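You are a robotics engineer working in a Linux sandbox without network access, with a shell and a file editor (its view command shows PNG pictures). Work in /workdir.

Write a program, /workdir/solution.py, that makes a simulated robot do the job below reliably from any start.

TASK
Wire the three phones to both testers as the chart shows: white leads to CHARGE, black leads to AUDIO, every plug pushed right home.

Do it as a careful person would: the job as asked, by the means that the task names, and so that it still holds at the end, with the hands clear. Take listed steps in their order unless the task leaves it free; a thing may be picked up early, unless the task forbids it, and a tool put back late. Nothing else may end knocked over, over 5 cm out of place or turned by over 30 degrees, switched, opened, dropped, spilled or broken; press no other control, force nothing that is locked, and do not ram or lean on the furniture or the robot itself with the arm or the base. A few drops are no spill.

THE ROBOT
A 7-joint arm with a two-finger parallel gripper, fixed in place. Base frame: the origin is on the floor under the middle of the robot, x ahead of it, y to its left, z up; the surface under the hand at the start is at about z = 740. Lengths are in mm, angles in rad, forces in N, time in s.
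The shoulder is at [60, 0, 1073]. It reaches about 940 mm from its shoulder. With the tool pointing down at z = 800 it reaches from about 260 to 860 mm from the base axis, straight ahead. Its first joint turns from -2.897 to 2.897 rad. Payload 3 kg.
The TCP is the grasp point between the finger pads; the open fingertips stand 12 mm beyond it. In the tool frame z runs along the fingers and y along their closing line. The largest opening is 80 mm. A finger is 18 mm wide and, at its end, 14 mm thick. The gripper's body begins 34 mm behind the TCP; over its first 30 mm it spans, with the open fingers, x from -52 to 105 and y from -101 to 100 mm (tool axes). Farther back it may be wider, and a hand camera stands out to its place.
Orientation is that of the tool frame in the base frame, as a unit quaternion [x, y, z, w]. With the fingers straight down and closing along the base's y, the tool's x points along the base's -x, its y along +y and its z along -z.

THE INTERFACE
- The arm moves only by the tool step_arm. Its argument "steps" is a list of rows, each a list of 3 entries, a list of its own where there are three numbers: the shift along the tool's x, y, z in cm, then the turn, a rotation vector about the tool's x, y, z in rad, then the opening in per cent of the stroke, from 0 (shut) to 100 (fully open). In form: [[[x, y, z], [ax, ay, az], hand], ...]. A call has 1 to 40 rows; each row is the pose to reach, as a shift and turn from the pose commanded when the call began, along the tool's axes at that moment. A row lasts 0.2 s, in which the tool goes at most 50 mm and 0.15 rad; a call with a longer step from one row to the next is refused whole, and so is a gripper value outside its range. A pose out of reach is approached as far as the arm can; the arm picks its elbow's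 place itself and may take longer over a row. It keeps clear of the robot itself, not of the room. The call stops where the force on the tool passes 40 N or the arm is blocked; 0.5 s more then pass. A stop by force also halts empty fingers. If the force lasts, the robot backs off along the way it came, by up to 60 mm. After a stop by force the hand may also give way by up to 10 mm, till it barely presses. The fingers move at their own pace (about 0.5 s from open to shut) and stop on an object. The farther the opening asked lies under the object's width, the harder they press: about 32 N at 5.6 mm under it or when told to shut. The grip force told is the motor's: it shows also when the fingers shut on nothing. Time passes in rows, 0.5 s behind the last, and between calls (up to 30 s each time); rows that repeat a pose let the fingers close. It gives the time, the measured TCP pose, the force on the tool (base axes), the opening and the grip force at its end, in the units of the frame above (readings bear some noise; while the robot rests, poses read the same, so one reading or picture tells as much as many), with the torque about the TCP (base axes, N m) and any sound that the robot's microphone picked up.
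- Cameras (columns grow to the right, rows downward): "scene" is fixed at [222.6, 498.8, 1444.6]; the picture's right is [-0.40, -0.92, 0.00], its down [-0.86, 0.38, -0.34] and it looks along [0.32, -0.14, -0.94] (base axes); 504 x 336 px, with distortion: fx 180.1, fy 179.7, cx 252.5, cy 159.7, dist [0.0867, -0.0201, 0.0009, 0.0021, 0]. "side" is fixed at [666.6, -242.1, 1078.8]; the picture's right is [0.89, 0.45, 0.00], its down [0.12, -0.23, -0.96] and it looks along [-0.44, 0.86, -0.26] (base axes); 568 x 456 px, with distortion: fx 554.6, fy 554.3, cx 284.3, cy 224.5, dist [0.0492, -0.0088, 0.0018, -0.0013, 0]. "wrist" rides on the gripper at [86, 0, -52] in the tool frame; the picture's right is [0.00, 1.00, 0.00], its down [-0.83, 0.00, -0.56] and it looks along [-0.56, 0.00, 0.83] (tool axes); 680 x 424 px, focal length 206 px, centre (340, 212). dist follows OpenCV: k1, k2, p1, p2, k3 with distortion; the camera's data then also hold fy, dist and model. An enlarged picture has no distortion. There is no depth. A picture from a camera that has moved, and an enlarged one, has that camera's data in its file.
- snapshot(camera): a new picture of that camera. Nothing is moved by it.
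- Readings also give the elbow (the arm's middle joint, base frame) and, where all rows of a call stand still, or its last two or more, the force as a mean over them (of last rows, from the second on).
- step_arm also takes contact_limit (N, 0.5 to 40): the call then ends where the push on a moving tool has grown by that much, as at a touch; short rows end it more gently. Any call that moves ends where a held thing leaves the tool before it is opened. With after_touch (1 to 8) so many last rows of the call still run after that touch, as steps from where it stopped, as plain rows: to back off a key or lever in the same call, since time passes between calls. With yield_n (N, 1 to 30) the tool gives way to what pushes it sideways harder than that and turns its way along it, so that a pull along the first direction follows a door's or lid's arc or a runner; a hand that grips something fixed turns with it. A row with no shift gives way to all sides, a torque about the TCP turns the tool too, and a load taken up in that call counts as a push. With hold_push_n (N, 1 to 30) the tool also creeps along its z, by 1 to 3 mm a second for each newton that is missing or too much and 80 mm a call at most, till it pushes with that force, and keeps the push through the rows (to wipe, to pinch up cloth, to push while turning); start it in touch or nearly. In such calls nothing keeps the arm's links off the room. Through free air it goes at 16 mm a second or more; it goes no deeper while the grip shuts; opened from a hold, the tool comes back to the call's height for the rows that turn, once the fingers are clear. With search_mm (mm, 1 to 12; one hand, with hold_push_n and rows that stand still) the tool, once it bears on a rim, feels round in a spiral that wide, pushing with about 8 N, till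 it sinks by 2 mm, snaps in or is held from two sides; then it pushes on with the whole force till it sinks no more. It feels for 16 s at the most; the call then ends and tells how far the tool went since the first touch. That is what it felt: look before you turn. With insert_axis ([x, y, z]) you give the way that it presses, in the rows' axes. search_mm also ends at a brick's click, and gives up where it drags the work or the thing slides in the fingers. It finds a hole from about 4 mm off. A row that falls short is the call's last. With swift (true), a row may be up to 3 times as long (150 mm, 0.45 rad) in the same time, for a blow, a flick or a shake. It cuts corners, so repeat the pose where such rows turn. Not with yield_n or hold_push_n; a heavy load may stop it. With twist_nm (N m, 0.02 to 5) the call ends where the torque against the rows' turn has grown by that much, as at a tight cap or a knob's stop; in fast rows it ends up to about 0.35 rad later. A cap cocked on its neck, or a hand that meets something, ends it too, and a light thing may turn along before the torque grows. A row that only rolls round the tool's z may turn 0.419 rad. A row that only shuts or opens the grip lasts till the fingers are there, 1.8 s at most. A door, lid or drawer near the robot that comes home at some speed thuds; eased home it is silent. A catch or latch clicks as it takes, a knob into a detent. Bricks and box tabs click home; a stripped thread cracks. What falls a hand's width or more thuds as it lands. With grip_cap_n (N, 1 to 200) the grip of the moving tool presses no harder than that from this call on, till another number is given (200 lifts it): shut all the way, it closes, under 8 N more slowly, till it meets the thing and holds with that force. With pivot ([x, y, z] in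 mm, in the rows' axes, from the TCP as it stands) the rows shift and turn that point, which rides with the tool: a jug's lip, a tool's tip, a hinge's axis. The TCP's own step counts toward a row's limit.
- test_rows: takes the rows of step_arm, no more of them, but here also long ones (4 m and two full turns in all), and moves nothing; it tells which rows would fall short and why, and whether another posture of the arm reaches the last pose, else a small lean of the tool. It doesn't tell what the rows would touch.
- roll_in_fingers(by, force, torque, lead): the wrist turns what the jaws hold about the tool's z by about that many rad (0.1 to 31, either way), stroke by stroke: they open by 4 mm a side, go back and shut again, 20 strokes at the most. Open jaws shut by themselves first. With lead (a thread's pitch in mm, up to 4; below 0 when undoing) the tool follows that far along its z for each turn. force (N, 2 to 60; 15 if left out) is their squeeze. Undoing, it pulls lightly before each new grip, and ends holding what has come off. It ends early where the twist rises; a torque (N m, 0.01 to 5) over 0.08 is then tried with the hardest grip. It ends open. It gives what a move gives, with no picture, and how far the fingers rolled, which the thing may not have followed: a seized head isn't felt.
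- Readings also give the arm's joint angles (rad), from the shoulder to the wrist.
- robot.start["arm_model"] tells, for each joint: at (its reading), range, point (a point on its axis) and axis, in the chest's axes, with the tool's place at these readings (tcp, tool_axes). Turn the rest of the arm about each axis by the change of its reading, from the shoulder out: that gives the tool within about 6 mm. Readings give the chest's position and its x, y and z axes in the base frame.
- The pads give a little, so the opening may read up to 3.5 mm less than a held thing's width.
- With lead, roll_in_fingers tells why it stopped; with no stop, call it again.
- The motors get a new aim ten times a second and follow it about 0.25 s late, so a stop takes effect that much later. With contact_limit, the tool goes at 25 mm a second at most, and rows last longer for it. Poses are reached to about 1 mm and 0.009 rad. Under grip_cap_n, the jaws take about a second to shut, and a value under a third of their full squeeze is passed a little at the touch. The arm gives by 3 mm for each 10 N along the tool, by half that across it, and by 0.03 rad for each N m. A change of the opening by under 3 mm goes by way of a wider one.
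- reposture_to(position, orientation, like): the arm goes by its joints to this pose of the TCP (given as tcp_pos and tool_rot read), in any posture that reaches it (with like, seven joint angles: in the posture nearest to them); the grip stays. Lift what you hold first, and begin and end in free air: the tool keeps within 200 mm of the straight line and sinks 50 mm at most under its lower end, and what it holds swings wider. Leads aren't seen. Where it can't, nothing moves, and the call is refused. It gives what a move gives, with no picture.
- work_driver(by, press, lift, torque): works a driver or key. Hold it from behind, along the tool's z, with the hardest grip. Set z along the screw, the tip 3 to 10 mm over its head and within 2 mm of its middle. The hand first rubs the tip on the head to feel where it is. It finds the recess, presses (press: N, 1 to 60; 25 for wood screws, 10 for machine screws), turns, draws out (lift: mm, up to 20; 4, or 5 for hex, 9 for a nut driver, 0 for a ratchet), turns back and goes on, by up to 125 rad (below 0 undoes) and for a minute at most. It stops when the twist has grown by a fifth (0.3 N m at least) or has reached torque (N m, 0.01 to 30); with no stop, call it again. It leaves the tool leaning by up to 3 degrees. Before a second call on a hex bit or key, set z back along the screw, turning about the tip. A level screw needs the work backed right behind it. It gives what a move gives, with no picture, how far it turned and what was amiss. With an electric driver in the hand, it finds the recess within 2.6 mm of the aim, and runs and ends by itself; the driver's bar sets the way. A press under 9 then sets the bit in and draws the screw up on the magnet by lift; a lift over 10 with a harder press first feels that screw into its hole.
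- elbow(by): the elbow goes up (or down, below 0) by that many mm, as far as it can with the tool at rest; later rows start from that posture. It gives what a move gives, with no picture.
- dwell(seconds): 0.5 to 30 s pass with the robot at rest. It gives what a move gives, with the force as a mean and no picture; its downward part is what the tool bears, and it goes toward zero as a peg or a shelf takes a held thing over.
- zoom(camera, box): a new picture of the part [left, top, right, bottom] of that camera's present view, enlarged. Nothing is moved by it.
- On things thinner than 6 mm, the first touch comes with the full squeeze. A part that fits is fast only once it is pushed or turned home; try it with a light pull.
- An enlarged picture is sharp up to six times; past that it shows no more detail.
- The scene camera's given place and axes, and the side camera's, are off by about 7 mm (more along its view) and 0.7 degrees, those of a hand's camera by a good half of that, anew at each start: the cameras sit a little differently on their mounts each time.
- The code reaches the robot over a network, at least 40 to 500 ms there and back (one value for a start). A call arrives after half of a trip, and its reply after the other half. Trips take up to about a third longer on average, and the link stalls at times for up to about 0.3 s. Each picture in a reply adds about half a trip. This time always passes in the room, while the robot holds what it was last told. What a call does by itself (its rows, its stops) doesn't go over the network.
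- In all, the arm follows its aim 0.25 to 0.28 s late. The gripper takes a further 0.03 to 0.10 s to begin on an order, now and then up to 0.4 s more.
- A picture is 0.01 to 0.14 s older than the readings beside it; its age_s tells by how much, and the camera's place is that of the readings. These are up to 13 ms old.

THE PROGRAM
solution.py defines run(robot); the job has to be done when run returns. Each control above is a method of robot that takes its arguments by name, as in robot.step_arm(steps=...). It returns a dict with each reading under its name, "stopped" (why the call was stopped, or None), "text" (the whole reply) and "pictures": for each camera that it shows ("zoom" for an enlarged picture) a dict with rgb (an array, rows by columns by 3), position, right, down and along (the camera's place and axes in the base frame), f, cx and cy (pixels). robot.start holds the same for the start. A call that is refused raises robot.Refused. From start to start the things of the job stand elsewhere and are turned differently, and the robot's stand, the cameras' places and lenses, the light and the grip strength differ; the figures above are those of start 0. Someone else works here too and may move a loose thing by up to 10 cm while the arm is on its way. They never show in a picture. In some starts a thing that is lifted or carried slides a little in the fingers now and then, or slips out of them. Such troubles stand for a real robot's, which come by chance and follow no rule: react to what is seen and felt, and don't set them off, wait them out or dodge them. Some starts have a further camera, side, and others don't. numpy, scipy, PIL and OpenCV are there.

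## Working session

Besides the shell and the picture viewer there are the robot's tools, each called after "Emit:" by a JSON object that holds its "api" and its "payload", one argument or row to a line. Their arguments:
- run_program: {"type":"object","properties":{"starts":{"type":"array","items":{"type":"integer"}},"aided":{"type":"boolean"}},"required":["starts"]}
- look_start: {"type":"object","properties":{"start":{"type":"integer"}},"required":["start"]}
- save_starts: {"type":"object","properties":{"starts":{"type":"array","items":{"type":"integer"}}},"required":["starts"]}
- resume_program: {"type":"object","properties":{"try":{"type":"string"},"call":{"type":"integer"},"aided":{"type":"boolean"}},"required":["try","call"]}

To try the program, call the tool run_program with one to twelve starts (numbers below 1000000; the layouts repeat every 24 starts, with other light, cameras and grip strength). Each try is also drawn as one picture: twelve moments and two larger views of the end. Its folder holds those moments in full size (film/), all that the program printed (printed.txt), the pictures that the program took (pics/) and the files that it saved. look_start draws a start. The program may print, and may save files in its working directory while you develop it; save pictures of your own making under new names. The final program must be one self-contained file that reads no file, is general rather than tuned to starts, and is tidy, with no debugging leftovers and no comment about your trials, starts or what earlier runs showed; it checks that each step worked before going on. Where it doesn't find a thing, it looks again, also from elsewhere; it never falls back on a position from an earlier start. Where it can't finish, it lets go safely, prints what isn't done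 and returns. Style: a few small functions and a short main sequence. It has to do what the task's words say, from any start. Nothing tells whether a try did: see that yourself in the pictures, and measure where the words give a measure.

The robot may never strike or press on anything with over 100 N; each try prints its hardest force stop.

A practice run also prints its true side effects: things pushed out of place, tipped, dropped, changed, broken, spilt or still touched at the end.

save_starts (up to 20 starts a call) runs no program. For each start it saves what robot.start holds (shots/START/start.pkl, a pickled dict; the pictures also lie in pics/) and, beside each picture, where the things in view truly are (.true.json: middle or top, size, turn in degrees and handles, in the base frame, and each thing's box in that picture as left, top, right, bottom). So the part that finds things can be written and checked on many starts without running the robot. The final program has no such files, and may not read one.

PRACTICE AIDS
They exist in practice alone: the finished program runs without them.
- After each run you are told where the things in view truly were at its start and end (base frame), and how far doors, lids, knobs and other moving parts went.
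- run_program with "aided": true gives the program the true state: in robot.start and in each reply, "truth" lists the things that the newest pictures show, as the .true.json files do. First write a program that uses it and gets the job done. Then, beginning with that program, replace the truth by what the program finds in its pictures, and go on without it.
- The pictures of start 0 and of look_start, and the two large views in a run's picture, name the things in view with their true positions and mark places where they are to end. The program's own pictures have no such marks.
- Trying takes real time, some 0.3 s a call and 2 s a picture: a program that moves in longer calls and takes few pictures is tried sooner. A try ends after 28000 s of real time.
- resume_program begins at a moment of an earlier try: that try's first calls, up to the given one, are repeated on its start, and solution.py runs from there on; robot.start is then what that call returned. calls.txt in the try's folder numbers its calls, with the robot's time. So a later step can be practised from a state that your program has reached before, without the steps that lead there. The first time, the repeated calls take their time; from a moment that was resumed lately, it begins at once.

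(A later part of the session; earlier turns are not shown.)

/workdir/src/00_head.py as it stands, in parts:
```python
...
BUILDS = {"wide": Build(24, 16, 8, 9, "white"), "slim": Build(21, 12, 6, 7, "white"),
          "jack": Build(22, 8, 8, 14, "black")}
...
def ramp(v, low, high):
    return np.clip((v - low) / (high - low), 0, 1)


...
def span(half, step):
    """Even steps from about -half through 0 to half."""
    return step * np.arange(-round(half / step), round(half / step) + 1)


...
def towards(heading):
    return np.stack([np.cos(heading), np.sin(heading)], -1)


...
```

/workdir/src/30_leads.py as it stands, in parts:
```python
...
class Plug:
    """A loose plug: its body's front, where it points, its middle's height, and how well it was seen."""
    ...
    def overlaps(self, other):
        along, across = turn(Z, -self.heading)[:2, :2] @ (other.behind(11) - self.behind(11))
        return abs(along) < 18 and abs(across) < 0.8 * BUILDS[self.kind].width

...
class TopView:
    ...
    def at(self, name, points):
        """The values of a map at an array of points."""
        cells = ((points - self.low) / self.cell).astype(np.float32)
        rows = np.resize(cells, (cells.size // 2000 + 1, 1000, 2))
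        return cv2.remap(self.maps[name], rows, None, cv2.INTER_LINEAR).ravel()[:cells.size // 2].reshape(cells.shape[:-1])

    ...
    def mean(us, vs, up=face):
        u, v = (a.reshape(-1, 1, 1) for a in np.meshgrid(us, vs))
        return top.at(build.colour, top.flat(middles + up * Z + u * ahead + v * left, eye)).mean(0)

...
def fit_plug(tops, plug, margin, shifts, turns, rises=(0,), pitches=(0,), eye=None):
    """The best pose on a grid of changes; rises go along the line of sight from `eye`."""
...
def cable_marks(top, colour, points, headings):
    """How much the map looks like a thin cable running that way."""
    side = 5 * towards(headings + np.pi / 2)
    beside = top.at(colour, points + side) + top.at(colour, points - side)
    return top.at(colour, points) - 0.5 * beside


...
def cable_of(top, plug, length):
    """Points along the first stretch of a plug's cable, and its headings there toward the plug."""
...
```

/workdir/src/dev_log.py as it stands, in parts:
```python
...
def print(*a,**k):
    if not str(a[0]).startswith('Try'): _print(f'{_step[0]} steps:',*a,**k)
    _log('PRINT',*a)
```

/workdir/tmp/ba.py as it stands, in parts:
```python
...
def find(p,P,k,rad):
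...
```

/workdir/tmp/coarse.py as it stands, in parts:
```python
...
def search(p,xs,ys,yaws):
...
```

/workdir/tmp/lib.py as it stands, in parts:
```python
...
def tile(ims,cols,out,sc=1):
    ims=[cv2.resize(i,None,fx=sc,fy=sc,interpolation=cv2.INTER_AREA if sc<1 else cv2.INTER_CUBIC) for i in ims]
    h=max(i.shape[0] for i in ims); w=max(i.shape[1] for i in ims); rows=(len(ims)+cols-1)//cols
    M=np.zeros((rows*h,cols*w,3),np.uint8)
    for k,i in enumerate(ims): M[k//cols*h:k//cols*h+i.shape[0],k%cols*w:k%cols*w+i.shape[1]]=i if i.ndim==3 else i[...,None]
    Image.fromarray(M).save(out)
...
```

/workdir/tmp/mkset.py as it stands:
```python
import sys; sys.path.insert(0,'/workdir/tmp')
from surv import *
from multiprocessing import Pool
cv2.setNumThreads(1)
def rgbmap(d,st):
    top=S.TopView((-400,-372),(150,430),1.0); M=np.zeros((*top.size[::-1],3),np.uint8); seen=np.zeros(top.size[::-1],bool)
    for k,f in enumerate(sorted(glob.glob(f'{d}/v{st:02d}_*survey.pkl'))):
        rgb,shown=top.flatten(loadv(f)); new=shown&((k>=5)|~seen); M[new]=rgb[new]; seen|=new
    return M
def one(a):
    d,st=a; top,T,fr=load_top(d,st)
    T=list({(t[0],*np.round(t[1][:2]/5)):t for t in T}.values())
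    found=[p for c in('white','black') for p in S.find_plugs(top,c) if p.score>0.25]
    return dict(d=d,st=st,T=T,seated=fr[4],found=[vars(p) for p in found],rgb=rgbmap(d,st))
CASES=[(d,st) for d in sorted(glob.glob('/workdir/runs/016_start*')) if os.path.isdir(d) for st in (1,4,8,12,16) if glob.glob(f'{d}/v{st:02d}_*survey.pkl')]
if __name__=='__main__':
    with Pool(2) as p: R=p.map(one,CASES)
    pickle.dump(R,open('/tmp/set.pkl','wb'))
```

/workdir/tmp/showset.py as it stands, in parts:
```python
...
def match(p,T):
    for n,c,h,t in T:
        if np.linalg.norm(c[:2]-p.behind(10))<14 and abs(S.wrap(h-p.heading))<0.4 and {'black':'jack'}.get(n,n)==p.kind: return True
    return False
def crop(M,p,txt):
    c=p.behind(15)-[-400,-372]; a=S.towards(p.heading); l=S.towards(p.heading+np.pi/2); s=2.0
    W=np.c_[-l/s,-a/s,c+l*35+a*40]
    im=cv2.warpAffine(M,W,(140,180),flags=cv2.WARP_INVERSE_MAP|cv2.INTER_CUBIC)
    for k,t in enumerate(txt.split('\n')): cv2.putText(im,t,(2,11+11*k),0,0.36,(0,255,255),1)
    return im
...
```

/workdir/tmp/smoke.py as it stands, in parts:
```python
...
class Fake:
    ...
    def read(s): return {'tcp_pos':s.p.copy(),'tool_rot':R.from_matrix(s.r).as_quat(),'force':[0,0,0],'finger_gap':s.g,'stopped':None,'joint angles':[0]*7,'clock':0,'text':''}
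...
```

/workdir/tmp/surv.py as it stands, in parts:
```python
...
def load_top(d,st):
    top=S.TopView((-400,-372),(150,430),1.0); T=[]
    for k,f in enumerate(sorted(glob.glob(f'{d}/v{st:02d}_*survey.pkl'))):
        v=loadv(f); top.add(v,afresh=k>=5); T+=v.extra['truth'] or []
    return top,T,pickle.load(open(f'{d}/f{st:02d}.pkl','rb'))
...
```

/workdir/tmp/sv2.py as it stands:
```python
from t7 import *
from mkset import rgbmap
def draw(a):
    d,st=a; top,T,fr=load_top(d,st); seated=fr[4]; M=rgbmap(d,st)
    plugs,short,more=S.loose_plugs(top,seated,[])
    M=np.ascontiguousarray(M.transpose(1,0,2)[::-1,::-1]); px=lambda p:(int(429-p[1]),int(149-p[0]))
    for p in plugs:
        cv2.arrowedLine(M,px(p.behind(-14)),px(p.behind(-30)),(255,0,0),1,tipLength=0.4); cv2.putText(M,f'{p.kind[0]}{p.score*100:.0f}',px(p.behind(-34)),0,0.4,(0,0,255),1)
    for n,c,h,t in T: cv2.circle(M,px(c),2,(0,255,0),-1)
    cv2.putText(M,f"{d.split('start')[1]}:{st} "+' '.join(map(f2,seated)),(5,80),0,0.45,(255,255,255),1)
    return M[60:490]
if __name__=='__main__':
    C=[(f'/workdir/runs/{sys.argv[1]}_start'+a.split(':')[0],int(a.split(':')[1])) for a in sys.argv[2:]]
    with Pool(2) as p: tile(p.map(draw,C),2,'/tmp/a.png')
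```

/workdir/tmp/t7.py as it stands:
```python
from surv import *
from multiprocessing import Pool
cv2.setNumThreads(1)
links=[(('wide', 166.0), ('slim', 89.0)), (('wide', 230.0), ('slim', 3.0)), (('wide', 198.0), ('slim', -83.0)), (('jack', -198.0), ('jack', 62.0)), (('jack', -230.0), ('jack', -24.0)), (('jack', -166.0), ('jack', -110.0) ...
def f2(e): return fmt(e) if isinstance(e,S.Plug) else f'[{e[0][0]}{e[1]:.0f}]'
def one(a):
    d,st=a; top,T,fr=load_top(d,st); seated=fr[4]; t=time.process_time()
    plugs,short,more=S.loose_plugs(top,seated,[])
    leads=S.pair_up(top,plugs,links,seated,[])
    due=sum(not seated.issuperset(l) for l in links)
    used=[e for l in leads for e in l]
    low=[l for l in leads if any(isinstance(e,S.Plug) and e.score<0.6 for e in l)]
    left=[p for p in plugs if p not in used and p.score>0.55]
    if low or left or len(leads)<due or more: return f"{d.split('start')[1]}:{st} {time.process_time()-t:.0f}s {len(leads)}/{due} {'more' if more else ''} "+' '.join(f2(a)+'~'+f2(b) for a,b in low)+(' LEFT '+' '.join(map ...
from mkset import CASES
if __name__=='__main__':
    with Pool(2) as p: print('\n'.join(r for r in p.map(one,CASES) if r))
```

Emit:
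{"api": "run_program", "payload": {
  "starts": [1,5,8,12],
  "aided": true
}}

```text
start 1: the program ran to its end; ended at 679 s after 446 calls; force stops 0; side effects: none; picture: runs/017_start1/film.png
truly, at the start (base frame, mm): white usb lead middle [155.0, 648.0, 742.0]; wide white plug middle [247.0, 736.0, 744.0], turned -56.0 degrees; slim white plug middle [271.0, 701.0, 743.0], turned -56.0 degrees; white usb lead middle [313.0, 391.0, 742.0]; wide white plug middle [363.0, 508.0, 744.0], turned -33.0 degrees; slim white plug middle [399.0, 485.0, 743.0], turned -33.0 degrees; white usb lead middle [277.0, 521.0, 742.0]; wide white plug middle [358.0, 619.0, 744.0], turned -49.0 degrees; slim white plug middle [386.0, 587.0, 743.0], turned -49.0 degrees; black audio lead middle [330.0, 461.0, 746.0]; black plug middle [447.0, 517.0, 744.0], turned -76.0 degrees; black plug middle [457.0, 476.0, 744.0], turned -76.0 degrees; black audio lead middle [469.0, 301.0, 744.0]; black plug middle [509.0, 424.0, 744.0], turned -28.0 degrees; black plug middle [546.0, 405.0, 744.0], turned -29.0 degrees; black audio lead middle [468.0, 314.0, 743.0]
truly, at the end (base frame, mm): white usb lead middle [309.0, 557.0, 759.0]; wide white plug middle [306.0, 717.0, 775.0], turned -45.0 degrees; slim white plug middle [468.0, 556.0, 775.0], turned -45.0 degrees; white usb lead middle [359.0, 521.0, 758.0]; wide white plug middle [330.0, 693.0, 775.0], turned -43.0 degrees; slim white plug middle [528.0, 495.0, 775.0], turned -44.0 degrees; white usb lead middle [289.0, 561.0, 754.0]; wide white plug middle [352.0, 671.0, 775.0], turned -45.0 degrees; slim white plug middle [407.0, 617.0, 775.0], turned -45.0 degrees; black audio lead middle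 [487.0, 407.0, 758.0]; black plug middle [634.0, 394.0, 775.0], turned -45.0 degrees; black plug middle [489.0, 539.0, 775.0], turned -44.0 degrees; black audio lead middle [470.0, 383.0, 756.0]; black plug middle [550.0, 478.0, 775.0], turned -45.0 degrees; black plug middle [589.0, 439.0, 775.0], turned -45.0 degrees; black audio lead middle [458.0, 441.0, 760.0]
13 steps: All twelve plugs are home.

start 5: the program ran to its end; ended at 816 s after 481 calls; force stops 0; side effects: none; picture: runs/017_start5/film.png
truly, at the start (base frame, mm): white usb lead middle [84.0, 691.0, 742.0]; wide white plug middle [166.0, 787.0, 744.0], turned -50.0 degrees; slim white plug middle [193.0, 755.0, 743.0], turned -50.0 degrees; white usb lead middle [132.0, 601.0, 742.0]; wide white plug middle [238.0, 671.0, 744.0], turned -66.0 degrees; slim white plug middle [255.0, 633.0, 743.0], turned -66.0 degrees; white usb lead middle [212.0, 503.0, 742.0]; wide white plug middle [306.0, 588.0, 744.0], turned -58.0 degrees; slim white plug middle [329.0, 553.0, 743.0], turned -58.0 degrees; black audio lead middle [278.0, 459.0, 742.0]; black plug middle [372.0, 549.0, 744.0], turned -56.0 degrees; black plug middle [396.0, 515.0, 744.0], turned -56.0 degrees; black audio lead middle [339.0, 404.0, 742.0]; black plug middle [441.0, 485.0, 744.0], turned -61.0 degrees; black plug middle [461.0, 448.0, 744.0], turned -61.0 degrees; black audio lead middle [557.0, 389.0, 742.0]
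truly, at the end (base frame, mm): white usb lead middle [239.0, 628.0, 757.0]; wide white plug middle [236.0, 787.0, 775.0], turned -45.0 degrees; slim white plug middle [397.0, 627.0, 775.0], turned -45.0 degrees; white usb lead middle [226.0, 625.0, 754.0]; wide white plug middle [281.0, 742.0, 775.0], turned -44.0 degrees; slim white plug middle [335.0, 689.0, 775.0], turned -46.0 degrees; white usb lead middle [286.0, 595.0, 759.0]; wide white plug middle [258.0, 765.0, 775.0], turned -46.0 degrees; slim white plug middle [457.0, 566.0, 775.0], turned -45.0 degrees; black audio lead middle [405.0, 461.0, 753.0]; black plug middle [418.0, 610.0, 775.0], turned -44.0 degrees; black plug middle [563.0, 465.0, 775.0], turned -46.0 degrees; black audio lead middle [396.0, 460.0, 754.0]; black plug middle [479.0, 549.0, 775.0], turned -44.0 degrees; black plug middle [518.0, 510.0, 775.0], turned -45.0 degrees; black audio lead middle [397.0, 528.0, 767.0]
13 steps: All twelve plugs are home.

start 8: the program ran to its end; ended at 941 s after 477 calls; force stops 0; side effects: none; picture: runs/017_start8/film.png
truly, at the start (base frame, mm): white usb lead middle [487.0, -106.0, 742.0]; wide white plug middle [577.0, -195.0, 744.0], turned -145.0 degrees; slim white plug middle [543.0, -220.0, 743.0], turned -145.0 degrees; white usb lead middle [330.0, -223.0, 742.0]; wide white plug middle [431.0, -299.0, 744.0], turned -138.0 degrees; slim white plug middle [403.0, -327.0, 743.0], turned -136.0 degrees; white usb lead middle [425.0, -229.0, 742.0]; wide white plug middle [511.0, -322.0, 744.0], turned -146.0 degrees; slim white plug middle [477.0, -345.0, 743.0], turned -148.0 degrees; black audio lead middle [237.0, -368.0, 744.0]; black plug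 middle [367.0, -386.0, 744.0], turned -106.0 degrees; black plug middle [353.0, -424.0, 744.0], turned -113.0 degrees; black audio lead middle [189.0, -383.0, 742.0]; black plug middle [294.0, -457.0, 744.0], turned -128.0 degrees; black plug middle [269.0, -487.0, 744.0], turned -134.0 degrees; black audio lead middle [187.0, -547.0, 742.0]
truly, at the end (base frame, mm): white usb lead middle [424.0, -314.0, 759.0]; wide white plug middle [588.0, -293.0, 775.0], turned -135.0 degrees; slim white plug middle [390.0, -491.0, 775.0], turned -137.0 degrees; white usb lead middle [448.0, -281.0, 756.0]; wide white plug middle [610.0, -272.0, 775.0], turned -131.0 degrees; slim white plug middle [451.0, -432.0, 775.0], turned -135.0 degrees; white usb lead middle [471.0, -246.0, 759.0]; wide white plug middle [565.0, -316.0, 775.0], turned -135.0 degrees; slim white plug middle [511.0, -371.0, 775.0], turned -135.0 degrees; black audio lead middle [290.0, -442.0, 754.0]; black plug middle [434.0, -453.0, 775.0], turned -135.0 degrees; black plug middle [288.0, -599.0, 775.0], turned -135.0 degrees; black audio lead middle [283.0, -431.0, 753.0]; black plug middle [373.0, -513.0, 775.0], turned -135.0 degrees; black plug middle [333.0, -554.0, 775.0], turned -135.0 degrees; black audio lead middle [351.0, -433.0, 766.0]
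14 steps: All twelve plugs are home.

start 12: the program ran to its end; ended at 1181 s after 608 calls; force stops 0; side effects: none; picture: runs/017_start12/film.png
truly, at the start (base frame, mm): white usb lead middle [301.0, 462.0, 744.0]; wide white plug middle [360.0, 574.0, 744.0], turned -39.0 degrees; slim white plug middle [393.0, 550.0, 744.0], turned -36.0 degrees; white usb lead middle [343.0, 524.0, 745.0]; wide white plug middle [409.0, 629.0, 744.0], turned -43.0 degrees; slim white plug middle [440.0, 601.0, 743.0], turned -43.0 degrees; white usb lead middle [365.0, 495.0, 743.0]; wide white plug middle [464.0, 575.0, 744.0], turned -61.0 degrees; slim white plug middle [483.0, 538.0, 743.0], turned -58.0 degrees; black audio lead middle [420.0, 386.0, 742.0]; black plug middle [507.0, 482.0, 744.0], turned -51.0 degrees; black plug middle [533.0, 450.0, 744.0], turned -51.0 degrees; black audio lead middle [486.0, 334.0, 742.0]; black plug middle [580.0, 423.0, 744.0], turned -56.0 degrees; black plug middle [604.0, 389.0, 744.0], turned -56.0 degrees; black audio lead middle [613.0, 230.0, 742.0]
truly, at the end (base frame, mm): white usb lead middle [398.0, 552.0, 753.0]; wide white plug middle [422.0, 671.0, 776.0], turned -43.0 degrees; slim white plug middle [477.0, 617.0, 776.0], turned -45.0 degrees; white usb lead middle [424.0, 525.0, 760.0]; wide white plug middle [399.0, 694.0, 775.0], turned -44.0 degrees; slim white plug middle [599.0, 496.0, 775.0], turned -45.0 degrees; white usb lead middle [399.0, 595.0, 755.0]; wide white plug middle [377.0, 717.0, 775.0], turned -45.0 degrees; slim white plug middle [537.0, 557.0, 775.0], turned -48.0 degrees; black audio lead middle [547.0, 428.0, 759.0]; black plug middle [559.0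, 540.0, 775.0], turned -34.0 degrees; black plug middle [705.0, 394.0, 775.0], turned -45.0 degrees; black audio lead middle [538.0, 387.0, 755.0]; black plug middle [620.0, 479.0, 775.0], turned -45.0 degrees; black plug middle [660.0, 439.0, 775.0], turned -45.0 degrees; black audio lead middle [527.0, 440.0, 760.0]
17 steps: All twelve plugs are home.
```

```bash
cd /workdir/tmp && python steps.py '017_start*' ; ls ../runs/017_start12 | grep -v '^v[0-9]' | grep -v '^f[0-9]'; grep '\*\* seat' ../runs/017_start12/log.txt | tail -14 | cut -c1-110; cat sv.py
```

```text
##### 017_start1 13 steps ['PRINT All twelve plugs are home.']
5 w(-107,44,11|79)>[w198] x69 sk-0.30 e4,16  !the lead is caught, or has slipped o 
8 j(-85,-273,-56|89)>[j62] x71@z6.9 sk0.15  SEARCH STOP SEARCH STOP 
9 j(-73,-224,-69|79)>[j-198] x68@z6.5 sk0.45  SEARCH STOP 
10 j(-49,-7,-19|94)>[j-230] x72 SEARCH STOP 
13 w(-29,287,37|78)>[w230] x99 sk-0.45  SEARCH STOP [s-83]1.0 (12 seats)
##### 017_start5 13 steps ['PRINT All twelve plugs are home.']
6 j(-83,-170,-6|88)>[j-166] x83 SEARCH STOP 
9 s(-54,236,-9|90)>[s3] x100 SEARCH STOP 
10 w(-51,284,41|98)>[w230] x100 sk-0.30  SEARCH STOP 
11 j(73,-280,-9|99)>[j-198] x93 CABLE e-12,-4  
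13 j(-50,-257,-37|76)>[j62] x74 sk0.30 e0,-8  [w198]1.1 PUSH [w198]1.1 [w166]1.2 PUSH [w166]1.1 (14 seats)
##### 017_start8 14 steps ['PRINT All twelve plugs are home.']
3 s(-84,215,-13|99)>[s-83] x100 sk0.15  SEARCH STOP 
7 w(-103,79,15|99)>[w230] x100 CABLE e0,-44 c31 !the fingers came down on something 
8 w(-104,78,15|100)>[w230] x100 sk0.60 e4,4 c2 SEARCH STOP SEARCH STOP 
12 j(24,-282,-15|97)>[j-198] x75 CABLE  
##### 017_start12 17 steps ['PRINT All twelve plugs are home.']
3 w(-39,65,-17|96)>[w230] x100 c4 SEARCH STOP 
8 j(-14,-18,-41|65)>[j-24] x46 CABLE e-16,-24  
9 s(-40,102,-30|97)>[s-83] x100 sk0.15  SEARCH STOP 
10 w(-14,137,0|74)>[w198] x100 CABLE sk0.15  
11 EXTRA w(-116,273,71|75)>[w198] x100 e-24,4  (8 seats)
12 EXTRA s(-75,93,-30|100)>[s89] ODD x100 PLUG c16 !the fingers came down on something (9 seats)
13 w(-71,123,-2|76)>[w166] x100 PLUG sk0.45  
14 EXTRA w(-149,210,80|100)>[w166] ODD x100 SEARCH STOP (9 seats)
15 s(-108,223,62|65)>[s89] ODD x85 sk0.60 e-8,12 c1 SEARCH STOP 
16 j(-100,-146,174|31)>[j-24] ODD x28@z19.8p-0.15 
17 j(-81,-6,-140|49)>[j-24] ODD x87@z8.5 c53 SEARCH STOP SEARCH (12 seats)
calls.txt
film
film.png
log.txt
pics
printed.txt
solution.py
** seat [j-198] -0.3 
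** seat [j-230] -0.1  TRUE black front [   0.5 -229.9] z35.0 h0 tilt90
** seat [w230] 0.4  TRUE wide front [  0.3 230.5] z35.0 h0 tilt90
** seat [w198] 0.7  TRUE wide front [ -0.4 198.8] z35.0 h1 tilt91
** seat [w166] 0.8  TRUE wide front [ -0.4 166.5] z36.0 h2 tilt88
** seat [s89] 0.2  TRUE slim front [-0.1 89. ] z36.0 h0 tilt87
** seat [s3] 0.4  TRUE slim front [-0.1  3.6] z35.0 h-3 tilt91
** seat [s-83] 0.0  TRUE slim front [  0.6 -82.8] z35.0 h0 tilt90
** seat [j62] 0.0 
** seat [j-24] -0.3  TRUE black front [  0.3 -21.9] z35.0 h11 tilt90
** seat [j-110] -0.1  TRUE black front [   0.5 -109.7] z35.0 h0 tilt90
** seat [j-166] -0.3  TRUE black front [   0.5 -166.2] z35.0 h0 tilt90
** seat [j-198] -0.3 
** seat [j-230] -0.2  TRUE black front [   0.5 -229.9] z35.0 h0 tilt90
import sys; sys.path.insert(0,'/workdir/tmp')
from lib import *
def mosaic(d,step,low=(-380,-400),high=(60,400),cell=1.0):
    top=S.TopView(low,np.array(high),cell); M=np.zeros((*top.size[::-1],3),np.uint8); got=np.zeros(M.shape[:2],bool)
    for f in sorted(glob.glob(f'{d}/v{step:02d}_*survey.pkl')):
        v=loadv(f); rgb,shown=top.flatten(v); allin=rgb.sum(2)>0
        px=v.project(np.stack([*np.meshgrid(top.low[0]+np.arange(top.size[0])*cell,top.low[1]+np.arange(top.size[1])*cell),np.full(M.shape[:2],4.)],-1))
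        ins=((px>=0)&(px<S.PICTURE-1)).all(-1)&~got; M[ins]=rgb[ins]; got|=ins
    return np.ascontiguousarray(M.transpose(1,0,2)[::-1,::-1])
if __name__=='__main__':
    out,cols,sc=sys.argv[1],int(sys.argv[2]),float(sys.argv[3]); ims=[]
    for a in sys.argv[4:]:
        d,steps=a.split(':'); d=glob.glob('/workdir/runs/'+d)[0]
        for s in steps.split(','):
            m=mosaic(d,int(s)); cv2.putText(m,f'{os.path.basename(d)}:{s}',(3,20),0,0.6,(255,0,255),2); ims.append(m)
    tile(ims,cols,out,sc)
```

View /workdir/runs/017_start12/film.png

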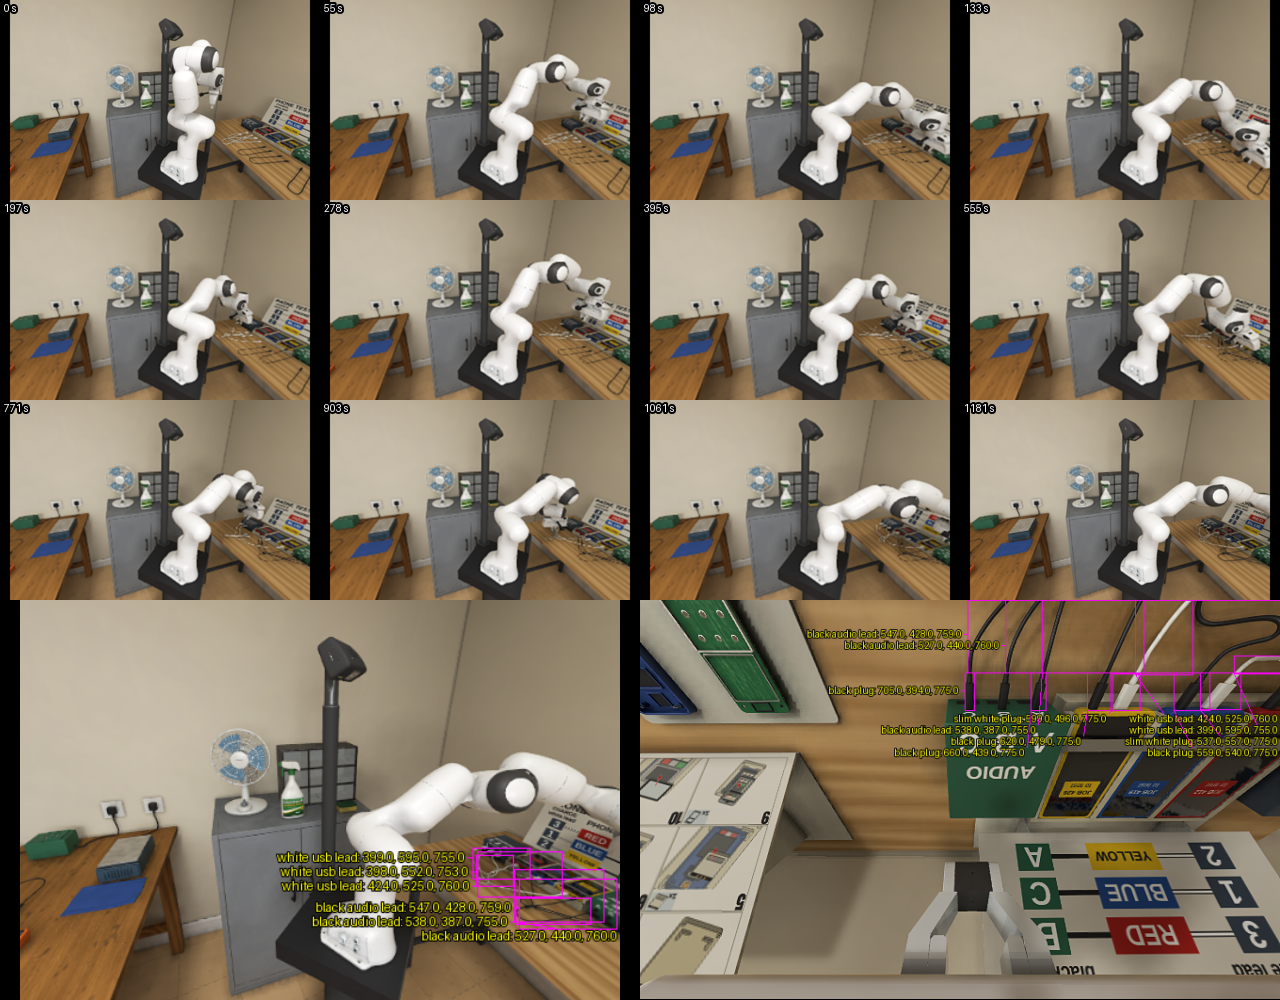

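```bash
cd /workdir/runs && grep -n -A12 'push again .w198' 017_start5/log.txt | cut -c1-150 | sed 's/J \[.*\]//' ; for s in 1 5 8; do grep '\*\* seat' 017_start$s/log.txt | tail -14 | cut -c9-110 | tr -s ' ' | sed 's/TRUE [a-z]* front//; s/tilt/t/' | paste -sd'|'; done
```

```text
432:** push again [w198] 1.1
433-437 t763 step_a n7  pos [-37.5 198.   56.3] h-0 F [0.1 0.2 0. ] gap 14.1   
434-438 t765 step_a n6 contact=3 pos [-37.4 197.6  43.9] h-0 F [0.  0.4 0.1] gap 14.1   
435-439 t767 step_a n5  pos [-37.5 197.7  43.8] h-0 F [ 0.   0.2 -0.1] gap 3.4   
436-440 t769 step_a n7 contact=16.0 pos [-37.  198.6  43.3] h-0 F [-0.7 -0.3  0. ] gap 3.5  touch 
437-441 t770 step_a n1  pos [-37.  198.5  43.8] h-0 F [-0.4 -0.3  0.1] gap 3.5   
438-442 t771 step_a n3  pos [-37.  198.6  44.9] h-0 F [-0.   0.1 -0.2] gap 7.5   
439-443 t772 step_a n2  pos [-37.  198.6  60.4] h-0 F [-0.1 -0.1  0. ] gap 7.5   
440-444 t773 step_a n1  pos [-36.9 198.6  60.4] h-0 F [-0.1  0.3 -0. ] gap 35.1   
441-445 t775 step_a n4 contact=6 pos [-37.7 197.6 100.4] h-0 F [ 0.4 -0.4  0. ] gap 35.1   
442-446 t777 step_a n5  pos [  4.5 197.9 211.1] h0 F [ 0.4 -0.1  0.4] gap 0.0   
443-** seat [w198] 1.1  TRUE wide front [  0.9 198. ] z35.0 h-1 tilt90
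444-448 t778 step_a n3  pos [  3.6 166.5 210.8] h0 F [-0.5 -0.3 -0.2] gap 0.0   
[w230] 0.3  [ 0.7 230.4] z35.0 h0 t89|[w198] 0.5  [ 0.7 196.9] z35.0 h2 t90|[w166] 0.4  [ 0.7 165.3] z35.0 h0 t90|[s89] 0.0  [ 0.9 88.3] z35.0 h0 t92|[s3] 0.3  [0.9 2. ] z35.0 h0 t90|[s-83] 1.0  [ 0.2 -83.4] z35.0 h1 t90|[j62] -0.2 |[j-24] 0.0  [ 0.7 -24.7] z35.0 h1 t90|[j-110] 0.2  [ 0.8 -111.1] z35.0 h0 t90|[j-166] 0.4  [ 0.8 -166.3] z35.0 h0 t90|[j-198] 0.2 |[j-230] 0.0  [ 0.8 -229.9] z35.0 h0 t90
[w230] 0.8  [ 0.9 229.3] z35.0 h-0 t90|[w198] 1.1  [ 0.2 198.1] z35.0 h3 t90|[w198] 1.1  [ 0.9 198. ] z35.0 h-1 t90|[w166] 1.2  [ 0.9 165.9] z35.0 h1 t90|[w166] 1.1  [ 0.9 165.9] z35.0 h1 t90|[s89] 0.5  [ 1.1 89.8] z35.0 h-1 t90|[s3] 0.6  [1.1 2.3] z35.0 h-0 t90|[s-83] 0.3  [ 0.4 -83.2] z35.0 h-0 t90|[j62] 0.1 |[j-24] 0.3  [ 0.9 -24.4] z35.0 h1 t90|[j-110] 0.4  [ 0.9 -110.6] z35.0 h1 t90|[j-166] 0.2  [ 0.9 -165.9] z35.0 h-0 t90|[j-198] 0.2 |[j-230] 0.4  [ 0.9 -229.7] z35.0 h-1 t91
[w230] 0.5  [ 0.9 229.2] z35.0 h4 t88|[w198] 0.3  [ 0.2 198. ] z35.0 h-0 t91|[w166] 0.1  [ 0.2 165.5] z35.0 h-0 t89|[s89] -0.2  [ 0.3 88.4] z35.0 h-0 t91|[s3] -0.4  [0.9 2.9] z35.0 h-0 t90|[s-83] 0.5  [ -0.6 -82.4] z35.0 h-2 t91|[j62] -0.3 |[j-24] -0.1  [ 0.7 -24. ] z35.0 h-0 t90|[j-110] 0.3  [ -0.1 -109.6] z35.0 h-0 t90|[j-166] -0.3  [ 0.6 -166.8] z35.0 h-0 t90|[j-198] -0.6 |[j-230] 0.5  [ 0.5 -230.5] z35.0 h-0 t90
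```

```bash
cd /workdir/runs && cat > ../tmp/ins.py <<'E'
import sys,re,glob,numpy as np
rows=[]
for d in sorted(glob.glob('/workdir/runs/'+sys.argv[1])):
    if not glob.glob(d+'/log.txt'): continue
    for blk in open(d+'/log.txt').read().split('===== step ')[1:]:
        m=re.search(r'ready: \[(\w)(\S+)\] front at \[(.*?)\] +TRUE \w+ front \[(.*?)\] z(\S+) h(\S+) tilt(\S+)',blk)
        if not m: continue
        e=[float(x) for x in m[3].split()]; t=[float(x) for x in m[4].split()]
        sk=re.search(r'lean (\S+) skew (\S+)',blk); x=re.search(r'exact.*,(\S+)\|.* z (\S+) p (\S+)',blk)
        n=blk.count('search_=')
        rows.append((n,f"{d.split('start')[1]}:{blk.split()[0]} {m[1]} dx{t[0]-e[0]:+.1f} dy{t[1]-float(m[2]):+.1f} dz{float(m[5])-35:+.0f} h{m[6]} t{m[7]} lean{sk[1]} sk{sk[2]} was h{x[1]} z{x[2]} p{x[3]} search{n}",t[0]-e[0],t[1]-float(m[2]),float(m[5])-35))
print('\n'.join(r[1] for r in rows if r[0]>=int(sys.argv[2])))
A=np.array([r[2:] for r in rows]); n=np.array([r[0] for r in rows]); print(len(rows),np.bincount(n),'mean',A.mean(0).round(2),'sd',A.std(0).round(2),'no search',A[n==0].mean(0).round(2),A[n==0].std(0).round(2))
E
python ../tmp/ins.py '017_start*' 1
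```

```text
1:10 j dx+0.6 dy+0.1 dz-2 h0 t90 lean0.0 sk0.00 was h-20 z5.7 p-0.00 search1
1:13 w dx+2.4 dy-0.5 dz+0 h-1 t88 lean0.2 sk-0.45 was h37 z2.1 p0.00 search1
12:3 w dx+0.2 dy+0.5 dz+0 h0 t90 lean0.1 sk0.00 was h-16 z3.5 p0.00 search1
12:9 s dx+0.4 dy-0.5 dz+1 h0 t88 lean0.3 sk0.15 was h-29 z3.5 p0.00 search1
12:14 w dx+1.0 dy-0.4 dz+2 h1 t81 lean0.0 sk0.00 was h79 z5.0 p0.00 search1
12:15 s dx-2.6 dy-0.2 dz-1 h-1 t79 lean0.0 sk0.60 was h64 z5.8 p-0.00 search1
12:17 j dx-1.4 dy+4.0 dz-1 h25 t78 lean0.0 sk0.00 was h-141 z8.5 p-0.00 search2
5:6 j dx+1.1 dy+0.1 dz+0 h-0 t90 lean0.0 sk0.00 was h-7 z5.0 p0.00 search1
5:9 s dx+1.1 dy+0.8 dz+1 h-0 t91 lean0.0 sk0.00 was h-6 z3.5 p0.00 search1
5:10 w dx+1.5 dy+0.0 dz+0 h-0 t90 lean0.2 sk-0.30 was h41 z3.5 p0.00 search1
8:3 s dx+1.2 dy-0.4 dz+0 h-0 t90 lean0.0 sk0.15 was h-10 z3.4 p0.00 search1
8:8 w dx+5.8 dy-0.1 dz+0 h-0 t89 lean0.0 sk0.60 was h14 z2.8 p0.00 search2
40 [28 10  2] mean [0.49 0.1  0.32] sd [1.24 0.75 0.93] no search [0.3  0.02 0.46] [0.68 0.42 0.87]
```

```bash
cd /workdir/tmp && python sv2.py 017 12:8 12:9 12:10 12:11 12:12 12:13 12:14 12:16 && grep -E '^(=====|\*\* (leads|survey))' ../runs/017_start12/log.txt | sed -n 25,51p | cut -c1-210
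```

```text
===== step 9 call 258 seated [w230] [s3] [j62] [j-110] [j-166] [j-198] [j-230] y 0
** survey 6.8s w(-38,141,-30|97) w(-72,140,0|88) s(-85,95,-41|99) s(-40,102,-30|97) s(-130,134,-26|34) s(-115,222,122|28) j(-98,5,-135|27) 
** leads 1.2s w(-38,141,-30|97)~s(-40,102,-30|97) w(-72,140,0|88)~s(-85,95,-41|99)
===== step 10 call 294 seated [w230] [s3] [s-83] [j62] [j-110] [j-166] [j-198] [j-230] y 0
** survey 4.9s w(-14,137,0|74) w(-70,126,2|65) w(-207,136,166|31) s(-73,91,-28|99) 
** leads 1.1s w(-14,137,0|74)~[s-83] w(-70,126,2|65)~s(-73,91,-28|99)
===== step 11 call 321 seated [w230] [s3] [s-83] [j62] [j-110] [j-166] [j-198] [j-230] y 0
** survey 6.9s w(-116,273,71|75) s(-75,93,-30|100) s(-69,124,-2|79) j(-99,-146,174|35) extra
** leads 1.0s w(-116,273,71|75)~[s-83]
===== step 12 call 369 seated [w230] [w198] [s3] [s-83] [j62] [j-110] [j-166] [j-198] [j-230] y 0
** survey 5.3s w(-170,127,-19|29) s(-75,93,-30|100) s(-69,125,-2|82) j(-95,-146,172|27) extra
** leads 0.8s 
===== step 13 call 408 seated [w230] [w198] [s3] [s-83] [j62] [j-110] [j-166] [j-198] [j-230] y 0
** survey 5.4s w(-71,123,-2|76) w(-170,127,-19|30) s(-76,93,-30|100) s(-216,149,151|29) j(-97,-147,174|28) 
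** leads 1.3s w(-71,123,-2|76)~s(-76,93,-30|100)
===== step 14 call 435 seated [w230] [w198] [s3] [s-83] [j62] [j-110] [j-166] [j-198] [j-230] y 0
** survey 5.7s w(-149,210,80|100) w(-103,202,52|75) j(-98,-146,174|32) extra
** leads 0.4s 
===== step 15 call 489 seated [w230] [w198] [w166] [s3] [s-83] [j62] [j-110] [j-166] [j-198] [j-230] y 0
** survey 5.3s s(-108,223,62|65) s(-149,149,-125|34) j(-98,-146,174|35) 
** leads 1.3s 
===== step 16 call 527 seated [w230] [w198] [w166] [s89] [s3] [s-83] [j62] [j-110] [j-166] [j-198] [j-230] y 0
** survey 7.8s j(-100,-146,174|31) j(-97,4,-133|31) 
** leads 0.8s 
===== step 17 call 544 seated [w230] [w198] [w166] [s89] [s3] [s-83] [j62] [j-110] [j-166] [j-198] [j-230] y -90
** survey 7.5s j(-81,-6,-140|49) 
** leads 0.4s 
```

View /tmp/a.png

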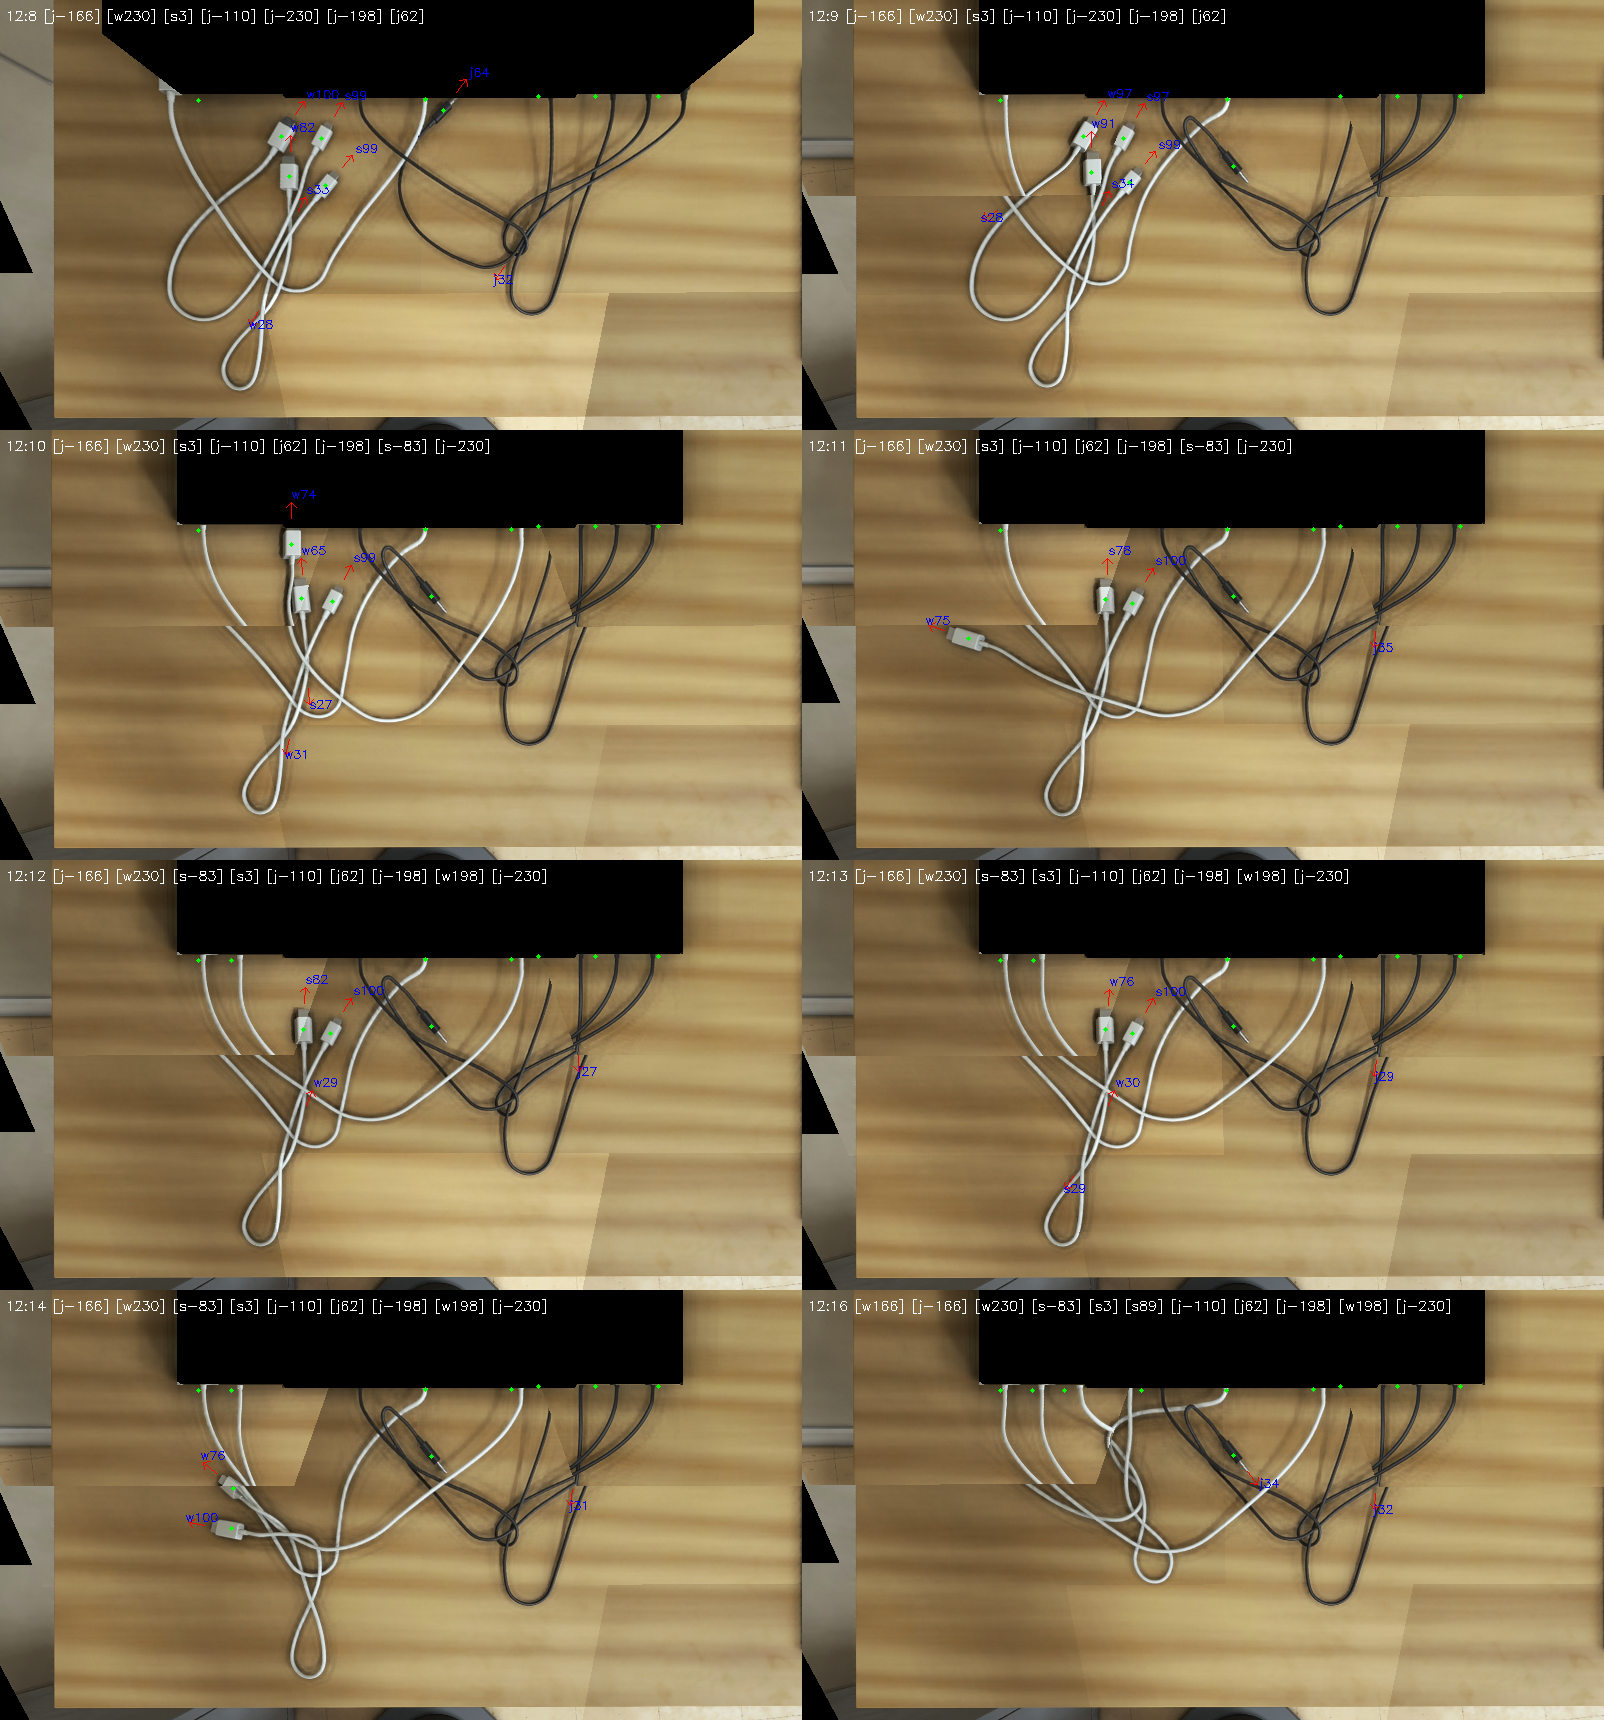

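```bash
cd /workdir/tmp && cat > blk.py <<'E'
import sys,re,glob
for a in sys.argv[1:]:
    d,st=a.split(':'); blk=open(f'/workdir/runs/{d}/log.txt').read().split(f'===== step {st} ')[1].split('=====')[0]
    blk=blk[blk.find('** exact'):]
    print('##',a); 
    for l in blk.split('\n'):
        if l.startswith('** seat'): continue
        l=re.sub(r'J \[.*?\]','',l); l=re.sub(r' +',' ',l).replace('step_a ','').replace('[ ','[').replace(' ]',']')
        print(l[:170])
E
python blk.py 017_start1:5 017_start8:7 017_start12:12 | awk '/^##/{n=0} n++<19'; ls ../runs/017_start1/v05*; cat show.py
```

```text
## 017_start1:5
** exact 1.3s w(-108,44,11|69) [-107.7 43.9] z 2.8 p 0.00 TRUE wide front [-107. 44.7] z4.0 h12 tilt90
** hold 0.4s SQUARE [-121. 41. 14.] h-6 lean 0.0 skew -0.30 w22.3 entry [4. 16.] clutter 0
152 t232 n4 pos [-116.2 58.1 66.6] h-6 F [-0.1 0.4 0.] gap 0.2 
153 t235 n10 contact=8 pos [-120.5 41.7 23.3] h-6 F [0.4 -0.5 0.6] gap 0.2 
154 t237 n3 pos [-120.5 41.7 23.3] h-6 F [0.3 0. -0.1] gap 29.1 
155 t238 n3 pos [-120.6 41.5 23.4] h-6 F [0.1 -0.1 -0.1] gap 29.1 
156 t240 n6 contact=3 pos [-121.4 41.2 15.5] h-6 F [0.2 0.4 1.] gap 29.1 touch 
157 t241 n1 pos [-121.4 41.2 15.6] h-6 F [0.1 1. 1.1] gap 29.1 
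158 t242 n5 pos [-121.5 41.1 15.7] h-6 F [0.1 -0.4 0.6] gap 14.7 
** gripped gap 14.7 above 2.2 TRUE wide front [-107.5 40.4] z4.0 h-6 tilt90
160 t244 n15 contact=8 pos [-121.5 41.2 15.8] h-6 F [1.1 0. 0.7] gap 14.7 touch 
161 t244 n2 pos [-117.8 56.6 15.7] h-6 F [-1.1 -1.6 0.6] gap 14.7 
162 t245 n1 contact=3 pos [-117.6 56.6 15.8] h-6 F [-0.2 -0.2 0.5] gap 14.7 
!! carry: the lead is caught, or has slipped out
!! plug_in: the lead is caught, or has slipped out
PRINT Trying again: the lead is caught, or has slipped out
163 t247 n3 pos [-117.6 56.6 15.8] h-6 F [-0. 0. 0.2] gap 18.8 
164 t248 n2 pos [-116.9 57.7 30.9] h-6 F [-0.7 -0.6 -0.6] gap 19.2 
## 017_start8:7
** exact 1.0s w(-104,80,17|100) [-103.9 80.4] z 2.7 p 0.00 TRUE wide front [-103.6 79.9] z4.0 h17 tilt90
** hold 0.5s cable [-168. 62. 12.] h9 lean 0.0 skew 0.00 w3.3 entry [0. -44.] clutter 31
223 t456 n4 pos [-169.1 18.5 65.2] h9 F [-0.1 -0.1 -0.1] gap 0.1 
224 t461 n13 contact=8 pos [-168.5 61.9 23.] h9 F [0.9 -0.5 0.5] gap 0.1 
225 t463 n3 pos [-168.6 61.4 22.1] h9 F [0.3 -0.4 0.3] gap 9.9 
226 t464 n3 pos [-167.4 63. 23.3] h9 F [0.1 -0.9 -0.] gap 9.9 
227 t466 n3 pos [-168.5 62.5 22.1] h9 F [0.2 -0.5 -0.1] gap 9.9 
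228 t467 n8 contact=3 pos [-167.9 62.8 16.7] h9 F [0.1 -0.2 1.] gap 9.9 touch 
!! pinch: the fingers came down on something
PRINT Trying again: the fingers came down on something
229 t469 n2 pos [-168.5 63.7 31.9] h9 F [0.7 0.3 0.7] gap 10.0 
230 t470 n1 pos [-168.5 63.6 31.8] h9 F [-0.1 -0.5 0.1] gap 34.7 
231 t473 n7 contact=6 pos [-168.7 63.4 99.3] h9 F [0.7 0.6 0.1] gap 34.9 

## 017_start12:12
** exact 1.1s s(-75,93,-27|100) [-74.9 92.7] z 3.5 p -0.00 TRUE slim front [-74.9 93.9] z4.0 h-27 tilt87
** hold 0.4s plug [-79. 95. 14.] h-27 lean 0.0 skew 0.00 w12.0 entry [0. 0.] clutter 16
402 t777 n5 pos [-77.9 95.1 65.6] h-27 F [0.4 1.1 1.5] gap 0.0 
403 t780 n8 contact=8 pos [-78.8 94.8 23.3] h-27 F [-0. 0.1 -0.1] gap 0.0 
404 t781 n3 pos [-78.7 94.7 23.4] h-27 F [0. -0.2 0.] gap 19.2 
405 t783 n6 contact=3 pos [-77.5 94.4 19.9] h-27 F [0.3 0.4 -0.5] gap 19.2 touch 
!! pinch: the fingers came down on something
PRINT Trying again: the fingers came down on something
406 t784 n2 pos [-78. 94.6 35.7] h-27 F [-0.7 -0.7 -0.8] gap 19.2 
407 t785 n1 pos [-77.8 94.9 36.] h-27 F [0.2 0.2 0.3] gap 35.0 
408 t789 n7 contact=6 pos [-78. 94.1 100.2] h-27 F [0.1 -0.6 -0.3] gap 35.0 

../runs/017_start1/v05_0143_survey.pkl
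../runs/017_start1/v05_0144_survey.pkl
../runs/017_start1/v05_0145_survey.pkl
../runs/017_start1/v05_0146_survey.pkl
../runs/017_start1/v05_0147_survey.pkl
../runs/017_start1/v05_0149_hover.pkl
../runs/017_start1/v05_0151_hover.pkl
../runs/017_start1/v05_0159_grip.pkl
import sys; sys.path.insert(0,'/workdir/tmp')
from lib import *
out,cols,sc=sys.argv[1],int(sys.argv[2]),float(sys.argv[3])
ims=[]
for f in sys.argv[4:]:
    i=up(loadv(f).rgb); cv2.putText(i,'/'.join(f.split('/')[-2:])[:-4],(3,22),0,0.7,(255,0,255),2); ims.append(i)
tile(ims,cols,out,sc)
```

```bash
cd /workdir/tmp && cat > t9.py <<'E'
from showset import *
from mkset import rgbmap,CASES
from multiprocessing import Pool
cv2.setNumThreads(1)
def one(a):
    d,st=a; top,T,fr=load_top(d,st); M=rgbmap(d,st); out=[]
    for colour in('white','black'):
        mass=cv2.GaussianBlur(top.maps[colour],(0,0),3.5); found=[]
        for cell in np.argwhere((mass==S.ndimage.maximum_filter(mass,7))&(mass>0.5)):
            for kind in (k for k,b in S.BUILDS.items() if b.colour==colour):
                p=S.Plug(kind,top.low+cell[::-1]+[S.BUILDS[kind].length/2,0],0.0)
                p=S.fit_plug([top],p,1.8,S.span(6,2),S.span(np.pi,0.15)); found.append(S.fit_plug([top],p,1.4,S.span(3,0.75),S.span(0.12,0.04)))
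        plugs=[]
        for p in sorted(found,key=lambda p:-p.score):
            if p.score>0.33 and not any(q.overlaps(p) for q in plugs):
                plugs.append(p)
                ring=p.front+np.array([5,7,9,11])[:,None,None]*S.towards(p.heading+S.span(1.4,0.1))
                s=p.score*(1-np.maximum(top.at(colour,ring),1-top.at('seen',ring)).max(1).min()/4)
                m=S.cable_marks(top,colour,*S.cable_of(top,p,100)); f=S.ramp(m.mean(),0.1,0.6)
                if f<0.9 and s>0.4: out.append((s,f,crop(M,p,f"{d.split('/')[-1][1:3]}.{d.split('start')[1]}:{st} {p.kind[0]}{s:.2f}\n{f:.2f} m8 {m[:8].mean():.2f}\n{p.front[0]:.0f},{p.front[1]:.0f}"+(' T' if match(p,T) else ''))))
    return out
if __name__=='__main__':
    C=CASES[::2]+[('/workdir/runs/017_start12',k) for k in (9,14,17)]+[(f'/workdir/runs/017_start{s}',k) for s in (1,5,8) for k in (5,9,12)]
    with Pool(2) as p: R=sum(p.map(one,C),[])
    R.sort(key=lambda r:-r[0]); print(len(R)); tile([r[2] for r in R[:48]],12,'/tmp/a.png')
E
python t9.py
```

```text
22
```

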